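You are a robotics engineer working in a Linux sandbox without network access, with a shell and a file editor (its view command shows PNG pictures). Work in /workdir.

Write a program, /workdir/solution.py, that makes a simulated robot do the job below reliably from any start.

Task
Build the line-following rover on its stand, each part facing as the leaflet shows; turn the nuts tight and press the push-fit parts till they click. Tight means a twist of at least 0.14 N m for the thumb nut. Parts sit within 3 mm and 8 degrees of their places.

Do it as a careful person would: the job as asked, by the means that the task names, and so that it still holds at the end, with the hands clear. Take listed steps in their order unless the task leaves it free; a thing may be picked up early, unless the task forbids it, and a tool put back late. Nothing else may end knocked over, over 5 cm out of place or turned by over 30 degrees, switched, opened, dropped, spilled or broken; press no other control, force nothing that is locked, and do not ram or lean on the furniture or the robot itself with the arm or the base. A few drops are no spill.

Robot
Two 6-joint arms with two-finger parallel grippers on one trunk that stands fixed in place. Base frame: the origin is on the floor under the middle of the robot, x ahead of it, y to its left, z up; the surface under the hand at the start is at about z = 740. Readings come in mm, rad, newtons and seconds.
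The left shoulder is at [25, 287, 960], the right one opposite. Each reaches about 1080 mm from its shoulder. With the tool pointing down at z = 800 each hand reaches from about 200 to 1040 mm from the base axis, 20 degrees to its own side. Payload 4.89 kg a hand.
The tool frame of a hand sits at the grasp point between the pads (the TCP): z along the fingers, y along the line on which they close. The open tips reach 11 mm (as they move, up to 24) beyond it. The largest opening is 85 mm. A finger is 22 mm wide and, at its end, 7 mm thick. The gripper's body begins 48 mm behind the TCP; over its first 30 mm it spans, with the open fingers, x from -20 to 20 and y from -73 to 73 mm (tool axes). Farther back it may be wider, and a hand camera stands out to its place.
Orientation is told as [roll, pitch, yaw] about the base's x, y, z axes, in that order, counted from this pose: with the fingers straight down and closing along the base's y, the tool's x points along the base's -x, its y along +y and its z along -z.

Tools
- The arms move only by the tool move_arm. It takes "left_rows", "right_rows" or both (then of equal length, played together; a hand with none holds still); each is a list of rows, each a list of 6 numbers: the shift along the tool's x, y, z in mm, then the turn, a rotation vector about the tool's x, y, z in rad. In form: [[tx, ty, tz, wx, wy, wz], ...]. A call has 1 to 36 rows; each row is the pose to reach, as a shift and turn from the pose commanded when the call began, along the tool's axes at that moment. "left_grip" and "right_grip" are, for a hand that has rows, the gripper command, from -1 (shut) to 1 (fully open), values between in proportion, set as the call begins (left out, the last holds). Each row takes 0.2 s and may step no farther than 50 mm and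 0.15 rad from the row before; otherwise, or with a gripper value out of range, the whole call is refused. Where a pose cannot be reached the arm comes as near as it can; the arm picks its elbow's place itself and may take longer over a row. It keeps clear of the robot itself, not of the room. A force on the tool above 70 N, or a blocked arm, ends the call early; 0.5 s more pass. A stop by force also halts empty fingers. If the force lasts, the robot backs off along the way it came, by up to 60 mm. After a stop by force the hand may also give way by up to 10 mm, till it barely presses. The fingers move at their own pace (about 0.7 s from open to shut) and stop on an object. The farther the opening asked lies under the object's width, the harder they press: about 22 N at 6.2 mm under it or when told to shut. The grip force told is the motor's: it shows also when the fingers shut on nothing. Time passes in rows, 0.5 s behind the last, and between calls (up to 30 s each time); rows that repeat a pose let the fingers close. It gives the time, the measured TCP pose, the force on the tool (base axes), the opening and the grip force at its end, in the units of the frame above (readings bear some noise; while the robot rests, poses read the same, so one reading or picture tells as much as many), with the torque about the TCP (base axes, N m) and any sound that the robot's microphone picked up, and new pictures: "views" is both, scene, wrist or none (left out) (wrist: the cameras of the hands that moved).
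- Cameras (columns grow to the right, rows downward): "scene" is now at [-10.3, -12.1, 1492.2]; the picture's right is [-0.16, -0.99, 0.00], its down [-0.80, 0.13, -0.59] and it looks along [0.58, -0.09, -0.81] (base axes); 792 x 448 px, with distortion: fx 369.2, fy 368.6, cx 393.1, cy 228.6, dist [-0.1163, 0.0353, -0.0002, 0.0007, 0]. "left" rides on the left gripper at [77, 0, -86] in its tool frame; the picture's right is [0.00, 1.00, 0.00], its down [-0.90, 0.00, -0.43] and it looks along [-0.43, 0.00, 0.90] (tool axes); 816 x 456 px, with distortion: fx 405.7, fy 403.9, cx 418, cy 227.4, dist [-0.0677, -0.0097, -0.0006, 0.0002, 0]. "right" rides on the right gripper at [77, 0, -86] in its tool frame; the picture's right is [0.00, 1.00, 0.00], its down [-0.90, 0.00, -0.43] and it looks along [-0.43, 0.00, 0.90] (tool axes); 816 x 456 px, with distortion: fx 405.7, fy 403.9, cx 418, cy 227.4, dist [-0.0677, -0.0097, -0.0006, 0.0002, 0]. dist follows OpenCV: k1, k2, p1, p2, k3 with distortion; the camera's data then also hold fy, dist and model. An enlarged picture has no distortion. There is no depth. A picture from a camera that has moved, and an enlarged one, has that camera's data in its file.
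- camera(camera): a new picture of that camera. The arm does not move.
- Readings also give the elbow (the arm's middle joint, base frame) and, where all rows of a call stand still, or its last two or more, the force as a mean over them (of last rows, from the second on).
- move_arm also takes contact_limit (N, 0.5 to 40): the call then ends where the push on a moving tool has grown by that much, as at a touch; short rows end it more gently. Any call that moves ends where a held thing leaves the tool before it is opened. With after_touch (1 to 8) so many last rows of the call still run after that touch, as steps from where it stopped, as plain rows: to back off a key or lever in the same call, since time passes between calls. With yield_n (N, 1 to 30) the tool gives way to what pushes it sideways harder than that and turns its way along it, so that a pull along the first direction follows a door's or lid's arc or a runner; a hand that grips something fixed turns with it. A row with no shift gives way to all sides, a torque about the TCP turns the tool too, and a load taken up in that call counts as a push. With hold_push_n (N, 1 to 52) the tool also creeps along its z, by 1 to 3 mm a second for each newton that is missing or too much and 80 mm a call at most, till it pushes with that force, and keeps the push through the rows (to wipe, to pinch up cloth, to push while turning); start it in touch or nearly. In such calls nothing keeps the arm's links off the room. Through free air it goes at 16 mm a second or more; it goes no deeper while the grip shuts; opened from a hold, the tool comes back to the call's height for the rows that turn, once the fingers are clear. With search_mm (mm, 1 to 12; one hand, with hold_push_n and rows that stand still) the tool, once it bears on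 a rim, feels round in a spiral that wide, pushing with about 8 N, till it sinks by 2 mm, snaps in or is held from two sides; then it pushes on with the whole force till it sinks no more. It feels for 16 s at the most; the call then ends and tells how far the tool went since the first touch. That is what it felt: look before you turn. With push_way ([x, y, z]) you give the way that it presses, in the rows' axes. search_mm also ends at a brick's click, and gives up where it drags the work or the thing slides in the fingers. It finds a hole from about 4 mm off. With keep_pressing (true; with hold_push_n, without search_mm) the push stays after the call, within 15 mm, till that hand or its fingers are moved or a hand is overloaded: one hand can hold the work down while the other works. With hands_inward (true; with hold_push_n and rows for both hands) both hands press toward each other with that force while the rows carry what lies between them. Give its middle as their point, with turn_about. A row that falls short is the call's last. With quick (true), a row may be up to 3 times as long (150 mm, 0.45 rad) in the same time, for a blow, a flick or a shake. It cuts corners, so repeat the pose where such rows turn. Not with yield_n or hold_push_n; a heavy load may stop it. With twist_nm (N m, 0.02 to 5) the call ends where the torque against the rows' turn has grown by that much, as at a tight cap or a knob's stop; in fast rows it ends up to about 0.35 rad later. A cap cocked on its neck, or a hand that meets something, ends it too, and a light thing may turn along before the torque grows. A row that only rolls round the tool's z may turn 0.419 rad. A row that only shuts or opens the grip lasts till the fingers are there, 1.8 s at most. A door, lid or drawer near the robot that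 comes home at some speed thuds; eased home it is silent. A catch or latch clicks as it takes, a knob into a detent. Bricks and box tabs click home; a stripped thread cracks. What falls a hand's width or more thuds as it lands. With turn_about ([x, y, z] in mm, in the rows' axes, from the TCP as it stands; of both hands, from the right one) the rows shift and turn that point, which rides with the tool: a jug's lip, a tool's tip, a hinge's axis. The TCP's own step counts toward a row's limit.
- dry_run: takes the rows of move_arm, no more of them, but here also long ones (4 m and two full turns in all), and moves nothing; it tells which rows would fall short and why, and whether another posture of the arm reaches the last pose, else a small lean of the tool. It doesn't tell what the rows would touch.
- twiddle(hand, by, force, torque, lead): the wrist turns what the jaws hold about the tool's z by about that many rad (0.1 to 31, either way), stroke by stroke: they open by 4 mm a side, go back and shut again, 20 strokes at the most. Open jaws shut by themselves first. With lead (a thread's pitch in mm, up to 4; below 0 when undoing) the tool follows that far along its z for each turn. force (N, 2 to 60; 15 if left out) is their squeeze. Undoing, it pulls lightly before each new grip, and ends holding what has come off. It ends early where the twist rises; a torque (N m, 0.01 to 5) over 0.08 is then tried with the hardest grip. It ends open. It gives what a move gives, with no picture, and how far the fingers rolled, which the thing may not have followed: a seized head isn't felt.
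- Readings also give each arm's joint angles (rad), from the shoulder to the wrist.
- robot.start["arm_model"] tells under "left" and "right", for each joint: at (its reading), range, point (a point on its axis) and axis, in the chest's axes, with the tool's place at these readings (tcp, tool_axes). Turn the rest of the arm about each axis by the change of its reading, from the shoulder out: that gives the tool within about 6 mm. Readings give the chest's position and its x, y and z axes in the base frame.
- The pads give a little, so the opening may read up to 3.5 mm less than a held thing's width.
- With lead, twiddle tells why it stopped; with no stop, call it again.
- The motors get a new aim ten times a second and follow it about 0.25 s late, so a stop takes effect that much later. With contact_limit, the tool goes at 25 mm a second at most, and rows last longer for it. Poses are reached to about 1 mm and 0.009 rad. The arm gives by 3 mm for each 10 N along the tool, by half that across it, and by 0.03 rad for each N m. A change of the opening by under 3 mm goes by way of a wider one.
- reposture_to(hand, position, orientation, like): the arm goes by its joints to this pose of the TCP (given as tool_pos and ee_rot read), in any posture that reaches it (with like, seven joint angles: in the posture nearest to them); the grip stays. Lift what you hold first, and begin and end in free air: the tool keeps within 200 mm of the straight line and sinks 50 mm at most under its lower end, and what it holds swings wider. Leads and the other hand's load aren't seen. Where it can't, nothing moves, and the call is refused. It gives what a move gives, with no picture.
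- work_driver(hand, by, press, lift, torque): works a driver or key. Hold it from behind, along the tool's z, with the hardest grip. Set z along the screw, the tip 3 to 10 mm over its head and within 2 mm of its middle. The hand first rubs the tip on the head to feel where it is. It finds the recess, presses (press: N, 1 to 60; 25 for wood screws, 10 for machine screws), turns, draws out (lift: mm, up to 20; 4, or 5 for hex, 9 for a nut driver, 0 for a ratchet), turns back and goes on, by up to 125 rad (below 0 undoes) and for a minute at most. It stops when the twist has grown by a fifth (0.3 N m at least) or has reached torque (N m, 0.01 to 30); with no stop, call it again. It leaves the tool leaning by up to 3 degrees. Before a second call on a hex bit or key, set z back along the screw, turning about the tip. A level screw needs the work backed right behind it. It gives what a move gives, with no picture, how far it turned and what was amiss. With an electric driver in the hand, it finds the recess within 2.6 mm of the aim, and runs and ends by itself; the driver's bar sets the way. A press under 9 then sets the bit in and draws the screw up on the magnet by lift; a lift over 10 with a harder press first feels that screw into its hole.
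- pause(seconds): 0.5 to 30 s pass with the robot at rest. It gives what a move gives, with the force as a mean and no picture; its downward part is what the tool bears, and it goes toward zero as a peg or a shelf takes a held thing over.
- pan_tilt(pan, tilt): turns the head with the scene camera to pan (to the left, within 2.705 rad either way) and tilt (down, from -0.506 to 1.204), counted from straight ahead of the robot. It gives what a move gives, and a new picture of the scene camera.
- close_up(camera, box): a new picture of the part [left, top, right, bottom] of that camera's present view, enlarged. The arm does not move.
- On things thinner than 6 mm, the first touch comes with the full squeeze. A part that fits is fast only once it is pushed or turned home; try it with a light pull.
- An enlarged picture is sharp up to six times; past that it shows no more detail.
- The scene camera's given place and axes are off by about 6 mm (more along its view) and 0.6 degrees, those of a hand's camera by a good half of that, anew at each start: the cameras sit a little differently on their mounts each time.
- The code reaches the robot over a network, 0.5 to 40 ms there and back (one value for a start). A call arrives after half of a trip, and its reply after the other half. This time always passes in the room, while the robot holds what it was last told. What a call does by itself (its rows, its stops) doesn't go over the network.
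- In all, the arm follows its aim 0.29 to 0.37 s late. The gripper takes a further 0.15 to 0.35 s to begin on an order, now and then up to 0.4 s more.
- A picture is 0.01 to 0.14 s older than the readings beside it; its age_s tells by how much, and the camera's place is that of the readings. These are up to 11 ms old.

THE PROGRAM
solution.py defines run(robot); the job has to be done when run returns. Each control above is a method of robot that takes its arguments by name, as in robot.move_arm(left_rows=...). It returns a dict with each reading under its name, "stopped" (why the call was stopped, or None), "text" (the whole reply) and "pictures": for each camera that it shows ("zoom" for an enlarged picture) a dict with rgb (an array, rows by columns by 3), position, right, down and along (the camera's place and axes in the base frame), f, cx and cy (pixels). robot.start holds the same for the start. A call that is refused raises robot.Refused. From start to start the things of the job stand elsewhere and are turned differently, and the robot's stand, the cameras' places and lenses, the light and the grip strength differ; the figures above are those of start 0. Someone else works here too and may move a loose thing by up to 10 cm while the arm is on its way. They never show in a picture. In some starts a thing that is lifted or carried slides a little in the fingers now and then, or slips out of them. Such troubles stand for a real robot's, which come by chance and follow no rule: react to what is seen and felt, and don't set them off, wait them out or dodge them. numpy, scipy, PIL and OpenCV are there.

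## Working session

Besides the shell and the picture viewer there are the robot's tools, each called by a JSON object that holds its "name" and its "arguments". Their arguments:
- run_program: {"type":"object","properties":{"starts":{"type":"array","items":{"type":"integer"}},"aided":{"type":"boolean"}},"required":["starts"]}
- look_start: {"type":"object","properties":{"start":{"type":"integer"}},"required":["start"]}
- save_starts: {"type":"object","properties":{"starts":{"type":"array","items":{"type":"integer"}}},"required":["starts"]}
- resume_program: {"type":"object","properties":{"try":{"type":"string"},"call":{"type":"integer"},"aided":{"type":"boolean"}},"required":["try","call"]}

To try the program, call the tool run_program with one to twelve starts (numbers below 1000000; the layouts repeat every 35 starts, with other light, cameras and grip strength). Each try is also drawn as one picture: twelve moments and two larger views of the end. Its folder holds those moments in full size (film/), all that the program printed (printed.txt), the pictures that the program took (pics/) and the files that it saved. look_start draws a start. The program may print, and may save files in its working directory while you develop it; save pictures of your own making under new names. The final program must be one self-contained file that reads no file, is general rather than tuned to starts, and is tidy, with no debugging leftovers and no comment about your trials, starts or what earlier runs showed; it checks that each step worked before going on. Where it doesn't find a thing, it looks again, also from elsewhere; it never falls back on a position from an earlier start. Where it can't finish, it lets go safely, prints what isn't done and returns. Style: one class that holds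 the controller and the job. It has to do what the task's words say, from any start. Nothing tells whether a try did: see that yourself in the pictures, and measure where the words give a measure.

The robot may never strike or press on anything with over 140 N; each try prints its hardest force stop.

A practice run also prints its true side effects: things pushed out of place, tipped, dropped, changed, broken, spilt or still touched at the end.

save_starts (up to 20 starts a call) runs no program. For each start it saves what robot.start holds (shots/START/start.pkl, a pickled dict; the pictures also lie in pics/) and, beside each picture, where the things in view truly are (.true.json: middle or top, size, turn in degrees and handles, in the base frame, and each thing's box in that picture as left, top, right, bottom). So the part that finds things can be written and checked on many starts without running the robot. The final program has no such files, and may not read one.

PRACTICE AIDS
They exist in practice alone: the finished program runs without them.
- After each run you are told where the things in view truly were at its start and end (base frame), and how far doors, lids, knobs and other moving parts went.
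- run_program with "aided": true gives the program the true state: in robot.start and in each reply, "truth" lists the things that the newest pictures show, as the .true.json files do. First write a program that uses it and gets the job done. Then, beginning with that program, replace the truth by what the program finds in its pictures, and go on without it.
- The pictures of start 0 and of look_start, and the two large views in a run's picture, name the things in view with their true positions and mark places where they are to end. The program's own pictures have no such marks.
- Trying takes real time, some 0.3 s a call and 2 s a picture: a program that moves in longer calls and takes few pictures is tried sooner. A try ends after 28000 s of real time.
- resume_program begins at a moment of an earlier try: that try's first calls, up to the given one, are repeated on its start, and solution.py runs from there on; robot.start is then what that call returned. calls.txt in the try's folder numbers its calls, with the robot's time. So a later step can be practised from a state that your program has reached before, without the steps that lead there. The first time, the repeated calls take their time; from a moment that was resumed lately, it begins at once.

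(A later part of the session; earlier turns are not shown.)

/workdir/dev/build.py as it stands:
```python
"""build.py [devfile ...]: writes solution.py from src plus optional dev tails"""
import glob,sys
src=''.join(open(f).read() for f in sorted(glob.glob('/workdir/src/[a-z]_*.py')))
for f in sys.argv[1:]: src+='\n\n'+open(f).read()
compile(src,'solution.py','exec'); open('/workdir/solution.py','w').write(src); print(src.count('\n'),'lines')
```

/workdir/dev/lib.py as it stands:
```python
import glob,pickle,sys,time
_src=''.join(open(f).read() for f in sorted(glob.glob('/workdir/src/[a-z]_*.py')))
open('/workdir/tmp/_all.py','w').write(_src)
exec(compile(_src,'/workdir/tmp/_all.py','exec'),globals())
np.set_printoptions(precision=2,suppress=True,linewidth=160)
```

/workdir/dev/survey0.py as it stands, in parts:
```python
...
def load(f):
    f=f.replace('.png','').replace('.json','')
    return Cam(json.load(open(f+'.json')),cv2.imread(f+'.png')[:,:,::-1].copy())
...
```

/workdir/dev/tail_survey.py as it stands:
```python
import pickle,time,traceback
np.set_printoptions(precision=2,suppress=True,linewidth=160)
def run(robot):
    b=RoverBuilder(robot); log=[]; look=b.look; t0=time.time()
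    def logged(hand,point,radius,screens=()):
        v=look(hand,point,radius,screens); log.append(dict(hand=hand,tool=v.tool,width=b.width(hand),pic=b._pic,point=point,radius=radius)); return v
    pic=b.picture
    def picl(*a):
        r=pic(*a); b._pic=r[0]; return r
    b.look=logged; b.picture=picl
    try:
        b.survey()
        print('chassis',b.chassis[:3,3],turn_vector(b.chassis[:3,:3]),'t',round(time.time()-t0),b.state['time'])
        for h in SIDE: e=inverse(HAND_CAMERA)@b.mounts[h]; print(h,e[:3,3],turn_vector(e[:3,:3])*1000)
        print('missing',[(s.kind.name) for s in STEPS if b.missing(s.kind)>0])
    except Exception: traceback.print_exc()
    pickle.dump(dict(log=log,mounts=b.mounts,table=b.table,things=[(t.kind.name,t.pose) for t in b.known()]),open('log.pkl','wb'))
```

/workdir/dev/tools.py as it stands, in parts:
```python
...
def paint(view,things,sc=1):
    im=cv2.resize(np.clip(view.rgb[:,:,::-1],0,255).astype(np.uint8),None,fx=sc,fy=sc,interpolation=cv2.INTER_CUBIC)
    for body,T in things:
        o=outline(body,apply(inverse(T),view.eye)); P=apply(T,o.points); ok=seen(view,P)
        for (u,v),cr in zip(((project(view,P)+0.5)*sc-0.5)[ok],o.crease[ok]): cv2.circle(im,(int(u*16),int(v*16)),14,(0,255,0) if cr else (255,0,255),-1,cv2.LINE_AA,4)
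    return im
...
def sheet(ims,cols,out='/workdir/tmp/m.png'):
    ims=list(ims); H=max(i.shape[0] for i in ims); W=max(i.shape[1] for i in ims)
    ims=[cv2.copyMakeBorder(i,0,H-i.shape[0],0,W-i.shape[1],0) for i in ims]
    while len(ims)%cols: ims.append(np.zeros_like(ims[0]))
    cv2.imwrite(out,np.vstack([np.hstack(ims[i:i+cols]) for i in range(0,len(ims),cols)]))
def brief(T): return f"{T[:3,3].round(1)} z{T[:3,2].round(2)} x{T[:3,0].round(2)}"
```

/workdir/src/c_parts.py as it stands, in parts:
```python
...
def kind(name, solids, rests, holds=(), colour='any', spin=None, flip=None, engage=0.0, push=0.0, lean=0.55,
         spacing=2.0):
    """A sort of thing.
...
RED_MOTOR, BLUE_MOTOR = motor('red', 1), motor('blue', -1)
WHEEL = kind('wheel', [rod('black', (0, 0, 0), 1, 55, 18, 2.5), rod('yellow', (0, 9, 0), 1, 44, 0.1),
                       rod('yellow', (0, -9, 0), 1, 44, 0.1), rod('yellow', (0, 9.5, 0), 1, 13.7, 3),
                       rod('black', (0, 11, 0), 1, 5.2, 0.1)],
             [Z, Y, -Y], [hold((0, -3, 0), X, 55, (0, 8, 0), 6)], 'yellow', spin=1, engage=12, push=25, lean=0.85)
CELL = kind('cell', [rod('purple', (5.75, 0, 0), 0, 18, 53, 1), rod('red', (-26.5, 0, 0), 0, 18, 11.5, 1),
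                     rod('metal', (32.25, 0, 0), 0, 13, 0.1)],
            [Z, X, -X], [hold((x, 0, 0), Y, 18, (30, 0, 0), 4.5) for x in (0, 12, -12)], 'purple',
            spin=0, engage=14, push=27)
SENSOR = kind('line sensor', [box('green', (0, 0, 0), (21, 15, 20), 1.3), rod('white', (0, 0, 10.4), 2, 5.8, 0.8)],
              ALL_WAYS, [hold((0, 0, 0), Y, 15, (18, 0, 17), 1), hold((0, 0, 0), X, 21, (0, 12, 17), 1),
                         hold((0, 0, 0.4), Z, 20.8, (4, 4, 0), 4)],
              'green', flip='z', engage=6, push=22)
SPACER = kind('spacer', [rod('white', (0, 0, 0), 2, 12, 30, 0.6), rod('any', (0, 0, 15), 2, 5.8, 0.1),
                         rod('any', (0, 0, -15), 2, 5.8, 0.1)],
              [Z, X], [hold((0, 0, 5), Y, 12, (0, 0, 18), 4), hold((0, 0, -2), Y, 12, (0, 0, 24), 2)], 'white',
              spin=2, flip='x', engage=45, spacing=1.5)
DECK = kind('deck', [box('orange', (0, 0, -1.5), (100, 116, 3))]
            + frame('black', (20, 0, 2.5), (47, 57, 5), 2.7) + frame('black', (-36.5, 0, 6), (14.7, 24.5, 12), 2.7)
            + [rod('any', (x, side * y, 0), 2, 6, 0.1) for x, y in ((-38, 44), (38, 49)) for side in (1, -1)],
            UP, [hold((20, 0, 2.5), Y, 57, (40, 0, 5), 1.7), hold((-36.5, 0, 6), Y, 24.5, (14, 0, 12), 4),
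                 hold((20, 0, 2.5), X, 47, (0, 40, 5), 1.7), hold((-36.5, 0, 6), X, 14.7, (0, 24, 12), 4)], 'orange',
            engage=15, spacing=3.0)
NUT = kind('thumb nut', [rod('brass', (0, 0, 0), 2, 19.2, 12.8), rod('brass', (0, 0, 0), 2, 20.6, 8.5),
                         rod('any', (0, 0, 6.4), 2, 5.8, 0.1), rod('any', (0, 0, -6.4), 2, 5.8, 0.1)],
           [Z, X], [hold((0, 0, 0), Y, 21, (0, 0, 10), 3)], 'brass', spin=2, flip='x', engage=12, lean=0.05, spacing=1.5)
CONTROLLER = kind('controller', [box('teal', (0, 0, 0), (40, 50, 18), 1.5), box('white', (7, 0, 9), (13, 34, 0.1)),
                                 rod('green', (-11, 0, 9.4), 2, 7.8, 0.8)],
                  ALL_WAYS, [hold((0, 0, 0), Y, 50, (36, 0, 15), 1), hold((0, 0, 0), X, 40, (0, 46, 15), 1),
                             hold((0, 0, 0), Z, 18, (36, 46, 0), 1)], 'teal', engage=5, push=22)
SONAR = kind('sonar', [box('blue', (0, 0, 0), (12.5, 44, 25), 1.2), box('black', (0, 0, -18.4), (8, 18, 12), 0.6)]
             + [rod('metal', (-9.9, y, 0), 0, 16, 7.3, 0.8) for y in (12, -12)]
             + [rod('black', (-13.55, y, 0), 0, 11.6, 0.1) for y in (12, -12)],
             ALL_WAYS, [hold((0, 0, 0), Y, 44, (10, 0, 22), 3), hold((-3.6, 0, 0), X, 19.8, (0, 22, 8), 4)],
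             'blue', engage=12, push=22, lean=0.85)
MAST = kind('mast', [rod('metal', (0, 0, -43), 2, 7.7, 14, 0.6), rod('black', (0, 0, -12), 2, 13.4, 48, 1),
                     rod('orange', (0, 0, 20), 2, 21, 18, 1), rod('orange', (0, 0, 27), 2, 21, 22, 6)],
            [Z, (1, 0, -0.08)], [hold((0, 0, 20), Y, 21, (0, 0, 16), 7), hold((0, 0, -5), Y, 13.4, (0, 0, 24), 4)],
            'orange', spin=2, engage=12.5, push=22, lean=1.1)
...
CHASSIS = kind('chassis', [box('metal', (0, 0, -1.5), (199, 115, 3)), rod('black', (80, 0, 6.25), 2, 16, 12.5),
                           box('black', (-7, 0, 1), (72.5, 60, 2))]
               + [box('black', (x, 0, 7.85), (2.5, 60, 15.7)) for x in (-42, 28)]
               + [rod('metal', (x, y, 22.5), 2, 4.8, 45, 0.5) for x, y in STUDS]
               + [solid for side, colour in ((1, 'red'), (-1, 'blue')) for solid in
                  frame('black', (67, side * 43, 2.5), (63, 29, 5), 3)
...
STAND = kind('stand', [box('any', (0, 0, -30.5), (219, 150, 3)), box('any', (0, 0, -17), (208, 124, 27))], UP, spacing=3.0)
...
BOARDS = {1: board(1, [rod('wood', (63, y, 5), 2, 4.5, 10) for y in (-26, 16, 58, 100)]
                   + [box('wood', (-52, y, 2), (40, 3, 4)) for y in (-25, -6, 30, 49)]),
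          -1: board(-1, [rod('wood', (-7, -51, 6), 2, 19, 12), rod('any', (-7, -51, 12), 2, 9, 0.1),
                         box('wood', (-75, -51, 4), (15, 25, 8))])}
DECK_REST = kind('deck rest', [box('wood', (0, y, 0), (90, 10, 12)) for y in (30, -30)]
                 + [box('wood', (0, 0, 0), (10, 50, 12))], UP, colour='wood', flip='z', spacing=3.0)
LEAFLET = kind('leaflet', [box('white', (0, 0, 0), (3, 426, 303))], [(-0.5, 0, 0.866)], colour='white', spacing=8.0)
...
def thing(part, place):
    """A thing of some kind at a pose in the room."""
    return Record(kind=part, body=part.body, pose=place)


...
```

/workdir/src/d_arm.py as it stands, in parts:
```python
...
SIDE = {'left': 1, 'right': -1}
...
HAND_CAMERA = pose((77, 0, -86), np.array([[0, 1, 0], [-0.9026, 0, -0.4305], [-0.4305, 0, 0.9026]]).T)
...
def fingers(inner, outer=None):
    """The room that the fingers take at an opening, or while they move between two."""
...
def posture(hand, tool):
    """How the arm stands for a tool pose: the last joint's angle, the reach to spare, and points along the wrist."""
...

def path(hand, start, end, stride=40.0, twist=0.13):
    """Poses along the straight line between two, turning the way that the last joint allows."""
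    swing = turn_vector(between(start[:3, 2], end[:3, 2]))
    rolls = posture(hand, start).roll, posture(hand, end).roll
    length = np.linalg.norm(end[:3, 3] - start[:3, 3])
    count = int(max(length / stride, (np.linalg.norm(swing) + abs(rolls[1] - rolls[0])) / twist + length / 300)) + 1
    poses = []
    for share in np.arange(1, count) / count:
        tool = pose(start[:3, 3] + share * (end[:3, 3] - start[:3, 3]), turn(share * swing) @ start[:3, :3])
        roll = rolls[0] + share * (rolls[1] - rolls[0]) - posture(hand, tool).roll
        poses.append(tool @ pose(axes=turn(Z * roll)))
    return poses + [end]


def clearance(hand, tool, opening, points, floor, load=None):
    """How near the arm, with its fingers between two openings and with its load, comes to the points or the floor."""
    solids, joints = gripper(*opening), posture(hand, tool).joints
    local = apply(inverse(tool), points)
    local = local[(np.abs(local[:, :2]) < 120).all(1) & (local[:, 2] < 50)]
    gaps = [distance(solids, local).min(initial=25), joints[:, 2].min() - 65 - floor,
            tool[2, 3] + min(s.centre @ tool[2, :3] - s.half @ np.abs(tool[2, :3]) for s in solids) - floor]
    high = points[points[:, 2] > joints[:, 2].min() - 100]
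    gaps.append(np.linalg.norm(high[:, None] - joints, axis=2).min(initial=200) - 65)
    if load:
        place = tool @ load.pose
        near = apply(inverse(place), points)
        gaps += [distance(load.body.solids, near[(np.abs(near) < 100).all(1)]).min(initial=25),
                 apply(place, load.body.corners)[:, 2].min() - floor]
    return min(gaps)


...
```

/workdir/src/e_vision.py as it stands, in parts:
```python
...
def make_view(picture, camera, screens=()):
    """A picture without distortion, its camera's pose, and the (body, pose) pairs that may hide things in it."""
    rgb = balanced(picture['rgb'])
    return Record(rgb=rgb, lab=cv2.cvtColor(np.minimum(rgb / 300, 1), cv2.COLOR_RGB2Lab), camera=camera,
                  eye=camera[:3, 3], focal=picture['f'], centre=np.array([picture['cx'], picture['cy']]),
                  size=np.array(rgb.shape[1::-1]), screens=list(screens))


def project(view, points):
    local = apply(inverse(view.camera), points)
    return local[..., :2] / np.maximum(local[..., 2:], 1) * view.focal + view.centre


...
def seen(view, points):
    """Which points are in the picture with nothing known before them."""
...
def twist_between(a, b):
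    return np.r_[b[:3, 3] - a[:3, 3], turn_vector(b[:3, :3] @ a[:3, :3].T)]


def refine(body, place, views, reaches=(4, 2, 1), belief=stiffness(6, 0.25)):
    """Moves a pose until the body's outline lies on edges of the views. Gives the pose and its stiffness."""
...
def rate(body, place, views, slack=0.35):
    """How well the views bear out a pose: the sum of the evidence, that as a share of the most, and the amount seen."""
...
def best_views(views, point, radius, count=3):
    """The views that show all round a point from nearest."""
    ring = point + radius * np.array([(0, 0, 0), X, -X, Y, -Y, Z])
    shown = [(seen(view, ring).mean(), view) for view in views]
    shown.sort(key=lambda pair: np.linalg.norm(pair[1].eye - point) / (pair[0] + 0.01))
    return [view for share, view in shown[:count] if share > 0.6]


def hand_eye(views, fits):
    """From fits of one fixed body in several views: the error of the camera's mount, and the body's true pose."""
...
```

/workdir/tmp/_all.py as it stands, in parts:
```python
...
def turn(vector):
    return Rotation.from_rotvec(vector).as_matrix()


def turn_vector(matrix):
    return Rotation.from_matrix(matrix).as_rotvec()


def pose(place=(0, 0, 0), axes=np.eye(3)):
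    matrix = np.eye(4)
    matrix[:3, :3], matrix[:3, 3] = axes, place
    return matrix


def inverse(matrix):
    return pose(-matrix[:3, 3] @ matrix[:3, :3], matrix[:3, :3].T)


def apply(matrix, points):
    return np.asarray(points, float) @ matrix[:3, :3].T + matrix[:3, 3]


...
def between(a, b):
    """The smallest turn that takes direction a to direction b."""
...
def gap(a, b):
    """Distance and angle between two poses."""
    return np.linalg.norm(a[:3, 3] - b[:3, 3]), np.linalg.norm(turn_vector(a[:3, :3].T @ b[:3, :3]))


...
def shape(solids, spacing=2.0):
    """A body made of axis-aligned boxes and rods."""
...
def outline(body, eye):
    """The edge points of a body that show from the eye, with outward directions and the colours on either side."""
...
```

```bash
cd /workdir && python - <<'EOF'
s=open('/workdir/src/d_arm.py').read()
a=s.index('def path('); b=s.index('def clearance(')
s=s[:a]+'''def path(hand, start, end, stride=40.0):
    """Poses along the straight line between two, turning the way that the last joint allows."""
    swing = turn_vector(between(start[:3, 2], end[:3, 2]))
    first, last = posture(hand, start).roll, posture(hand, end).roll

    def at(share):
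        tool = pose(start[:3, 3] + share * (end[:3, 3] - start[:3, 3]), turn(share * swing) @ start[:3, :3])
        return tool @ pose(axes=turn(Z * (first + share * (last - first) - posture(hand, tool).roll)))

    count = int(max(gap(start, end)[0] / stride, abs(last - first) / 0.13, np.linalg.norm(swing) / 0.13)) + 1
    while True:
        poses = [at(share) for share in np.arange(1, count) / count] + [end]
        if count > 100 or all(gap(a, b)[1] < 0.135 for a, b in zip([start] + poses, poses)):
            return poses
        count += 1 + count // 5


'''+s[b:]
open('/workdir/src/d_arm.py','w').write(s)
EOF
python dev/build.py dev/tail_survey.py
```

```text
1198 lines
```

{"name": "run_program", "arguments": {"starts": [0]}}

```text
start 0: the program ran to its end; ended at 131 s after 67 calls; force stops 0; side effects: none; picture: runs/010_start0/film.png
truly, at the start (base frame, mm): long spacer middle [440.0, 47.0, 755.0], turned -31.0 degrees; long spacer middle [716.0, 307.0, 755.0], turned 11.0 degrees; long spacer middle [451.0, 333.0, 763.0], turned 57.0 degrees; long spacer middle [437.0, 86.0, 755.0], turned 141.0 degrees; top deck middle [841.0, 284.0, 755.0], turned -81.0 degrees; gear motor middle [400.0, 141.0, 750.0], turned -52.0 degrees; rover wheel middle [590.0, 145.0, 776.0], turned -174.0 degrees; line sensor middle [436.0, 295.0, 758.0], turned -158.0 degrees; gear motor middle [495.0, -305.0, 759.0], turned -179.0 degrees; rover wheel middle [590.0, -165.0, 776.0], turned -175.0 degrees; line sensor middle [397.0, -91.0, 750.0], turned -79.0 degrees; battery cell middle [644.0, 245.0, 757.0], turned 152.0 degrees; battery cell middle [426.0, 0.0, 749.0], turned -65.0 degrees; thumb nut middle [669.0, -150.0, 746.0],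 turned -95.0 degrees; thumb nut middle [555.0, -357.0, 754.0], turned 36.0 degrees; thumb nut middle [677.0, -315.0, 746.0], turned -126.0 degrees
truly, at the end (base frame, mm): long spacer middle [440.0, 47.0, 755.0], turned -31.0 degrees; long spacer middle [716.0, 307.0, 755.0], turned 11.0 degrees; long spacer middle [451.0, 333.0, 763.0], turned 57.0 degrees; long spacer middle [437.0, 86.0, 755.0], turned 141.0 degrees; top deck middle [841.0, 284.0, 755.0], turned -81.0 degrees; gear motor middle [400.0, 141.0, 750.0], turned -52.0 degrees; rover wheel middle [590.0, 145.0, 776.0], turned -174.0 degrees; line sensor middle [436.0, 295.0, 758.0], turned -158.0 degrees; gear motor middle [495.0, -305.0, 759.0], turned -179.0 degrees; rover wheel middle [590.0, -165.0, 776.0], turned -175.0 degrees; line sensor middle [397.0, -91.0, 750.0], turned -79.0 degrees; battery cell middle [644.0, 245.0, 757.0], turned 152.0 degrees; battery cell middle [426.0, 0.0, 749.0], turned -65.0 degrees; thumb nut middle [669.0, -150.0, 746.0], turned -95.0 degrees; thumb nut middle [555.0, -357.0, 754.0], turned 36.0 degrees; thumb nut middle [677.0, -315.0, 746.0], turned -126.0 degrees
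chassis [584.95 -10.12 774.3 ] [-0. -0.  0.] t 210 130.8
left [-1.27 -3.04 -1.16] [-1.35  0.67 -0.76]
right [ 0.16 -0.83  4.77] [0.07 2.11 2.1 ]
missing []
```

```bash
cd /workdir && cat >> dev/tools.py <<'EOF'
def crop(view,things,centre,r,size=300):
    u,v=project(view,np.array(centre,float)); s=r*view.focal/np.linalg.norm(view.eye-centre); k=size/2/s
    im=cv2.warpAffine(np.clip(view.rgb[:,:,::-1],0,255).astype(np.uint8),np.array([[k,0,size/2-u*k],[0,k,size/2-v*k]]),(size,size),flags=cv2.INTER_CUBIC)
    for body,T in things:
        o=outline(body,apply(inverse(T),view.eye)); P=apply(T,o.points); ok=seen(view,P)
        for (a,b),cr in zip(((project(view,P)-(u,v))*k+size/2)[ok],o.crease[ok]): cv2.circle(im,(int(a*16),int(b*16)),16,(0,255,0) if cr else (255,0,255),-1,cv2.LINE_AA,4)
    return im
KINDS={k.name:k for k in [RED_MOTOR,BLUE_MOTOR,WHEEL,CELL,SENSOR,SPACER,DECK,NUT,CONTROLLER,SONAR,MAST,CHASSIS,STAND,DECK_REST,LEAFLET]}
def view_from(e,mounts=None):
    m=HAND_CAMERA if mounts is None else mounts[e['hand']]
    v=make_view(e['pic'],e['tool']@m,[(shape(fingers(e['width']),50),e['tool'])]); v.tool=e['tool']; v.hand=e['hand']; return v
def things_from(D):
    return [thing(KINDS.get(n) or BOARDS[1 if T[1,3]>D['things'][0][1][1,3] else -1],T) for n,T in D['things']]
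EOF
cat > tmp/t5.py <<'EOF'
exec(open('/workdir/dev/tools.py').read())
D=pickle.load(open(sys.argv[1]+'/log.pkl','rb'))
for h in SIDE:
    vs=[view_from(e) for e in D['log'] if e['hand']==h and e['radius']==200]
    fits=[refine(CHASSIS.body,D['things'][0][1],[v],(8,5,2.5,1.2,0.7)) for v in vs]
    err,C=hand_eye(vs,fits); print(h,C[:3,3],turn_vector(C[:3,:3])*1000,err[:3,3],turn_vector(err[:3,:3])*1000)
    for v,(T,F) in zip(vs,fits):
        r=rate(CHASSIS.body,T,[v]); v2=Record(**vars(v)); v2.camera=v.camera@err; v2.eye=v2.camera[:3,3]
        T2=refine(CHASSIS.body,C,[v2],(2.5,1.2,0.7))[0]
        print('  ',v.tool[:3,2],v.tool[:3,0],T[:3,3],round(r.share,2),np.sqrt(np.diag(np.linalg.inv(F)))[:3],twist_between(C,T2)*[1,1,1,1000,1000,1000])
TH=things_from(D)
vs=[view_from(e,D['mounts']) for e in D['log'] if e['radius']==400]
ims=[paint(v,[(t.body,t.pose) for t in TH]) for v in vs[1::3]]
sheet(ims,2)
for t in TH: print(t.kind.name,brief(t.pose),round(rate(t.body,t.pose,best_views(vs,t.pose[:3,3],20)).share,2))
EOF
python tmp/t5.py runs/010_start0
```

```text
left [584.95 -10.12 774.29] [-0.35 -0.06  3.38] [-1.27 -3.05 -1.15] [-1.35  0.68 -0.75]
   [-0. -0. -1.] [ 1.    0.01 -0.  ] [582.02 -11.29 774.73] 0.6 [0.03 0.03 0.06] [ 0.08  0.    0.28 -0.9  -0.35  0.59]
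   [-0.  0. -1.] [-1. -0.  0.] [587.77  -8.98 774.41] 0.64 [0.03 0.02 0.06] [-0.21  0.   -0.04  1.49 -1.53  0.6 ]
   [-0.  0. -1.] [-0. -1. -0.] [583.89  -6.97 774.29] 0.58 [0.04 0.04 0.06] [ 0.06  0.13 -0.16 -1.87  0.39 -0.39]
   [ 0.  0. -1.] [-0.01  1.    0.  ] [586.2  -13.28 774.43] 0.5 [0.04 0.03 0.06] [ 0.09 -0.14 -0.02  0.35  1.56 -0.83]
   [ 0.   -0.01 -1.  ] [ 0.71 -0.71  0.  ] [582.01  -8.77 774.36] 0.61 [0.03 0.03 0.07] [-0.    0.02 -0.09  1.58  0.17  0.05]
right [584.92 -10.07 767.13] [-0.2  -0.47  1.77] [ 0.16 -0.83  4.76] [0.06 2.1  2.09]
   [-0.  0. -1.] [ 1. -0. -0.] [586.41  -9.52 771.84] 0.62 [0.03 0.03 0.06] [ 0.19 -0.01  0.05 -0.27 -0.7   0.28]
   [ 0.01  0.   -1.  ] [-1.   -0.   -0.01] [583.33 -10.83 771.71] 0.59 [0.04 0.03 0.08] [-0.27 -0.17 -0.06  0.98 -1.81  0.09]
   [-0.01 -0.   -1.  ] [-0.  1. -0.] [584.62  -8.87 771.92] 0.53 [0.04 0.03 0.06] [ 0.23 -0.1   0.11  0.78  1.69 -0.63]
   [ 0. -0. -1.] [ 0. -1.  0.] [585.43 -11.   771.71] 0.57 [0.04 0.03 0.06] [-0.05  0.36 -0.06 -1.12  0.91 -0.07]
   [-0.  0. -1.] [-0.71  0.7   0.  ] [583.52  -9.63 771.72] 0.58 [0.03 0.03 0.06] [-0.09 -0.07 -0.08 -0.57 -0.18  0.19]
chassis [585.  -10.1 774.3] z[-0.  0.  1.] x[1. 0. 0.] 0.24
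leaflet [836.4 -95.2 872.9] z[0.51 0.03 0.86] x[ 0.86  0.09 -0.51] 0.17
stand [585.  -10.1 774.3] z[-0.  0.  1.] x[1. 0. 0.] -0.0
board [535.7 235.1 749.8] z[ 0. -0.  1.] x[ 1.  0. -0.] 0.83
board [ 533.2 -255.   742.9] z[-0. -0.  1.] x[1. 0. 0.] 0.79
deck rest [765.1 215.3 747.9] z[-0. -0.  1.] x[ 1.   -0.03  0.  ] 0.55
deck [840.9 284.3 753.5] z[0.14 0.02 0.99] x[ 0.98  0.16 -0.14] 0.62
controller [ 459.1 -125.8  753.1] z[-0.01 -0.01  1.  ] x[1.   0.   0.01] 0.38
red motor [399.8 141.3 753.3] z[-1.   -0.03  0.09] x[ 0.04 -1.    0.04] 0.37
blue motor [ 493.8 -304.   755.8] z[-0.05 -0.08  1.  ] x[ 0.03 -1.   -0.08] 0.57
sonar [ 480.3 -448.8  758.6] z[-0.    0.03  1.  ] x[ 0.22  0.97 -0.03] 0.68
wheel [ 588.3 -166.6  771.5] z[0.09 0.03 1.  ] x[-1.    0.    0.09] 0.75
wheel [590.4 146.6 779.1] z[-0.05 -0.05  1.  ] x[1.   0.01 0.05] 0.68
cell [645.2 245.8 760.4] z[-0.26  0.12  0.96] x[-0.48 -0.88 -0.02] 0.66
cell [426.5  -1.5 748.5] z[-0.   -0.02  1.  ] x[0.9  0.43 0.01] 0.52
mast [ 450.5 -369.3  791.2] z[0.01 0.01 1.  ] x[ 0.96  0.27 -0.01] 0.33
line sensor [436.9 294.5 761.5] z[-0.03  0.03  1.  ] x[-0.38  0.92 -0.04] 0.62
line sensor [394.5 -92.7 747.6] z[-0.    0.21  0.98] x[ 0.97  0.23 -0.04] 0.53
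thumb nut [ 675.6 -316.7  740.6] z[0.05 0.42 0.91] x[ 1.    0.01 -0.06] 0.63
thumb nut [ 666.8 -149.5  741.5] z[ 0.18 -0.02  0.98] x[ 0.98  0.   -0.18] 0.52
thumb nut [ 410.8 -287.   741.2] z[ 0.21 -0.14  0.97] x[ 0.98  0.09 -0.2 ] 0.47
thumb nut [ 553.  -357.1  750. ] z[-0.06 -0.05  1.  ] x[1.   0.   0.07] 0.47
spacer [451.4 332.9 765.5] z[-0.01  0.01  1.  ] x[0.99 0.15 0.01] 0.58
spacer [534.9 487.  760.3] z[-0.09 -0.99 -0.04] x[ 0.05 -0.05  1.  ] 0.46
spacer [451.5 494.5 754.4] z[ 0.09 -0.99  0.14] x[0.01 0.14 0.99] 0.33
spacer [576.6 400.1 743.3] z[-1.   -0.03  0.07] x[ 0.08 -0.3   0.95] 0.33
```

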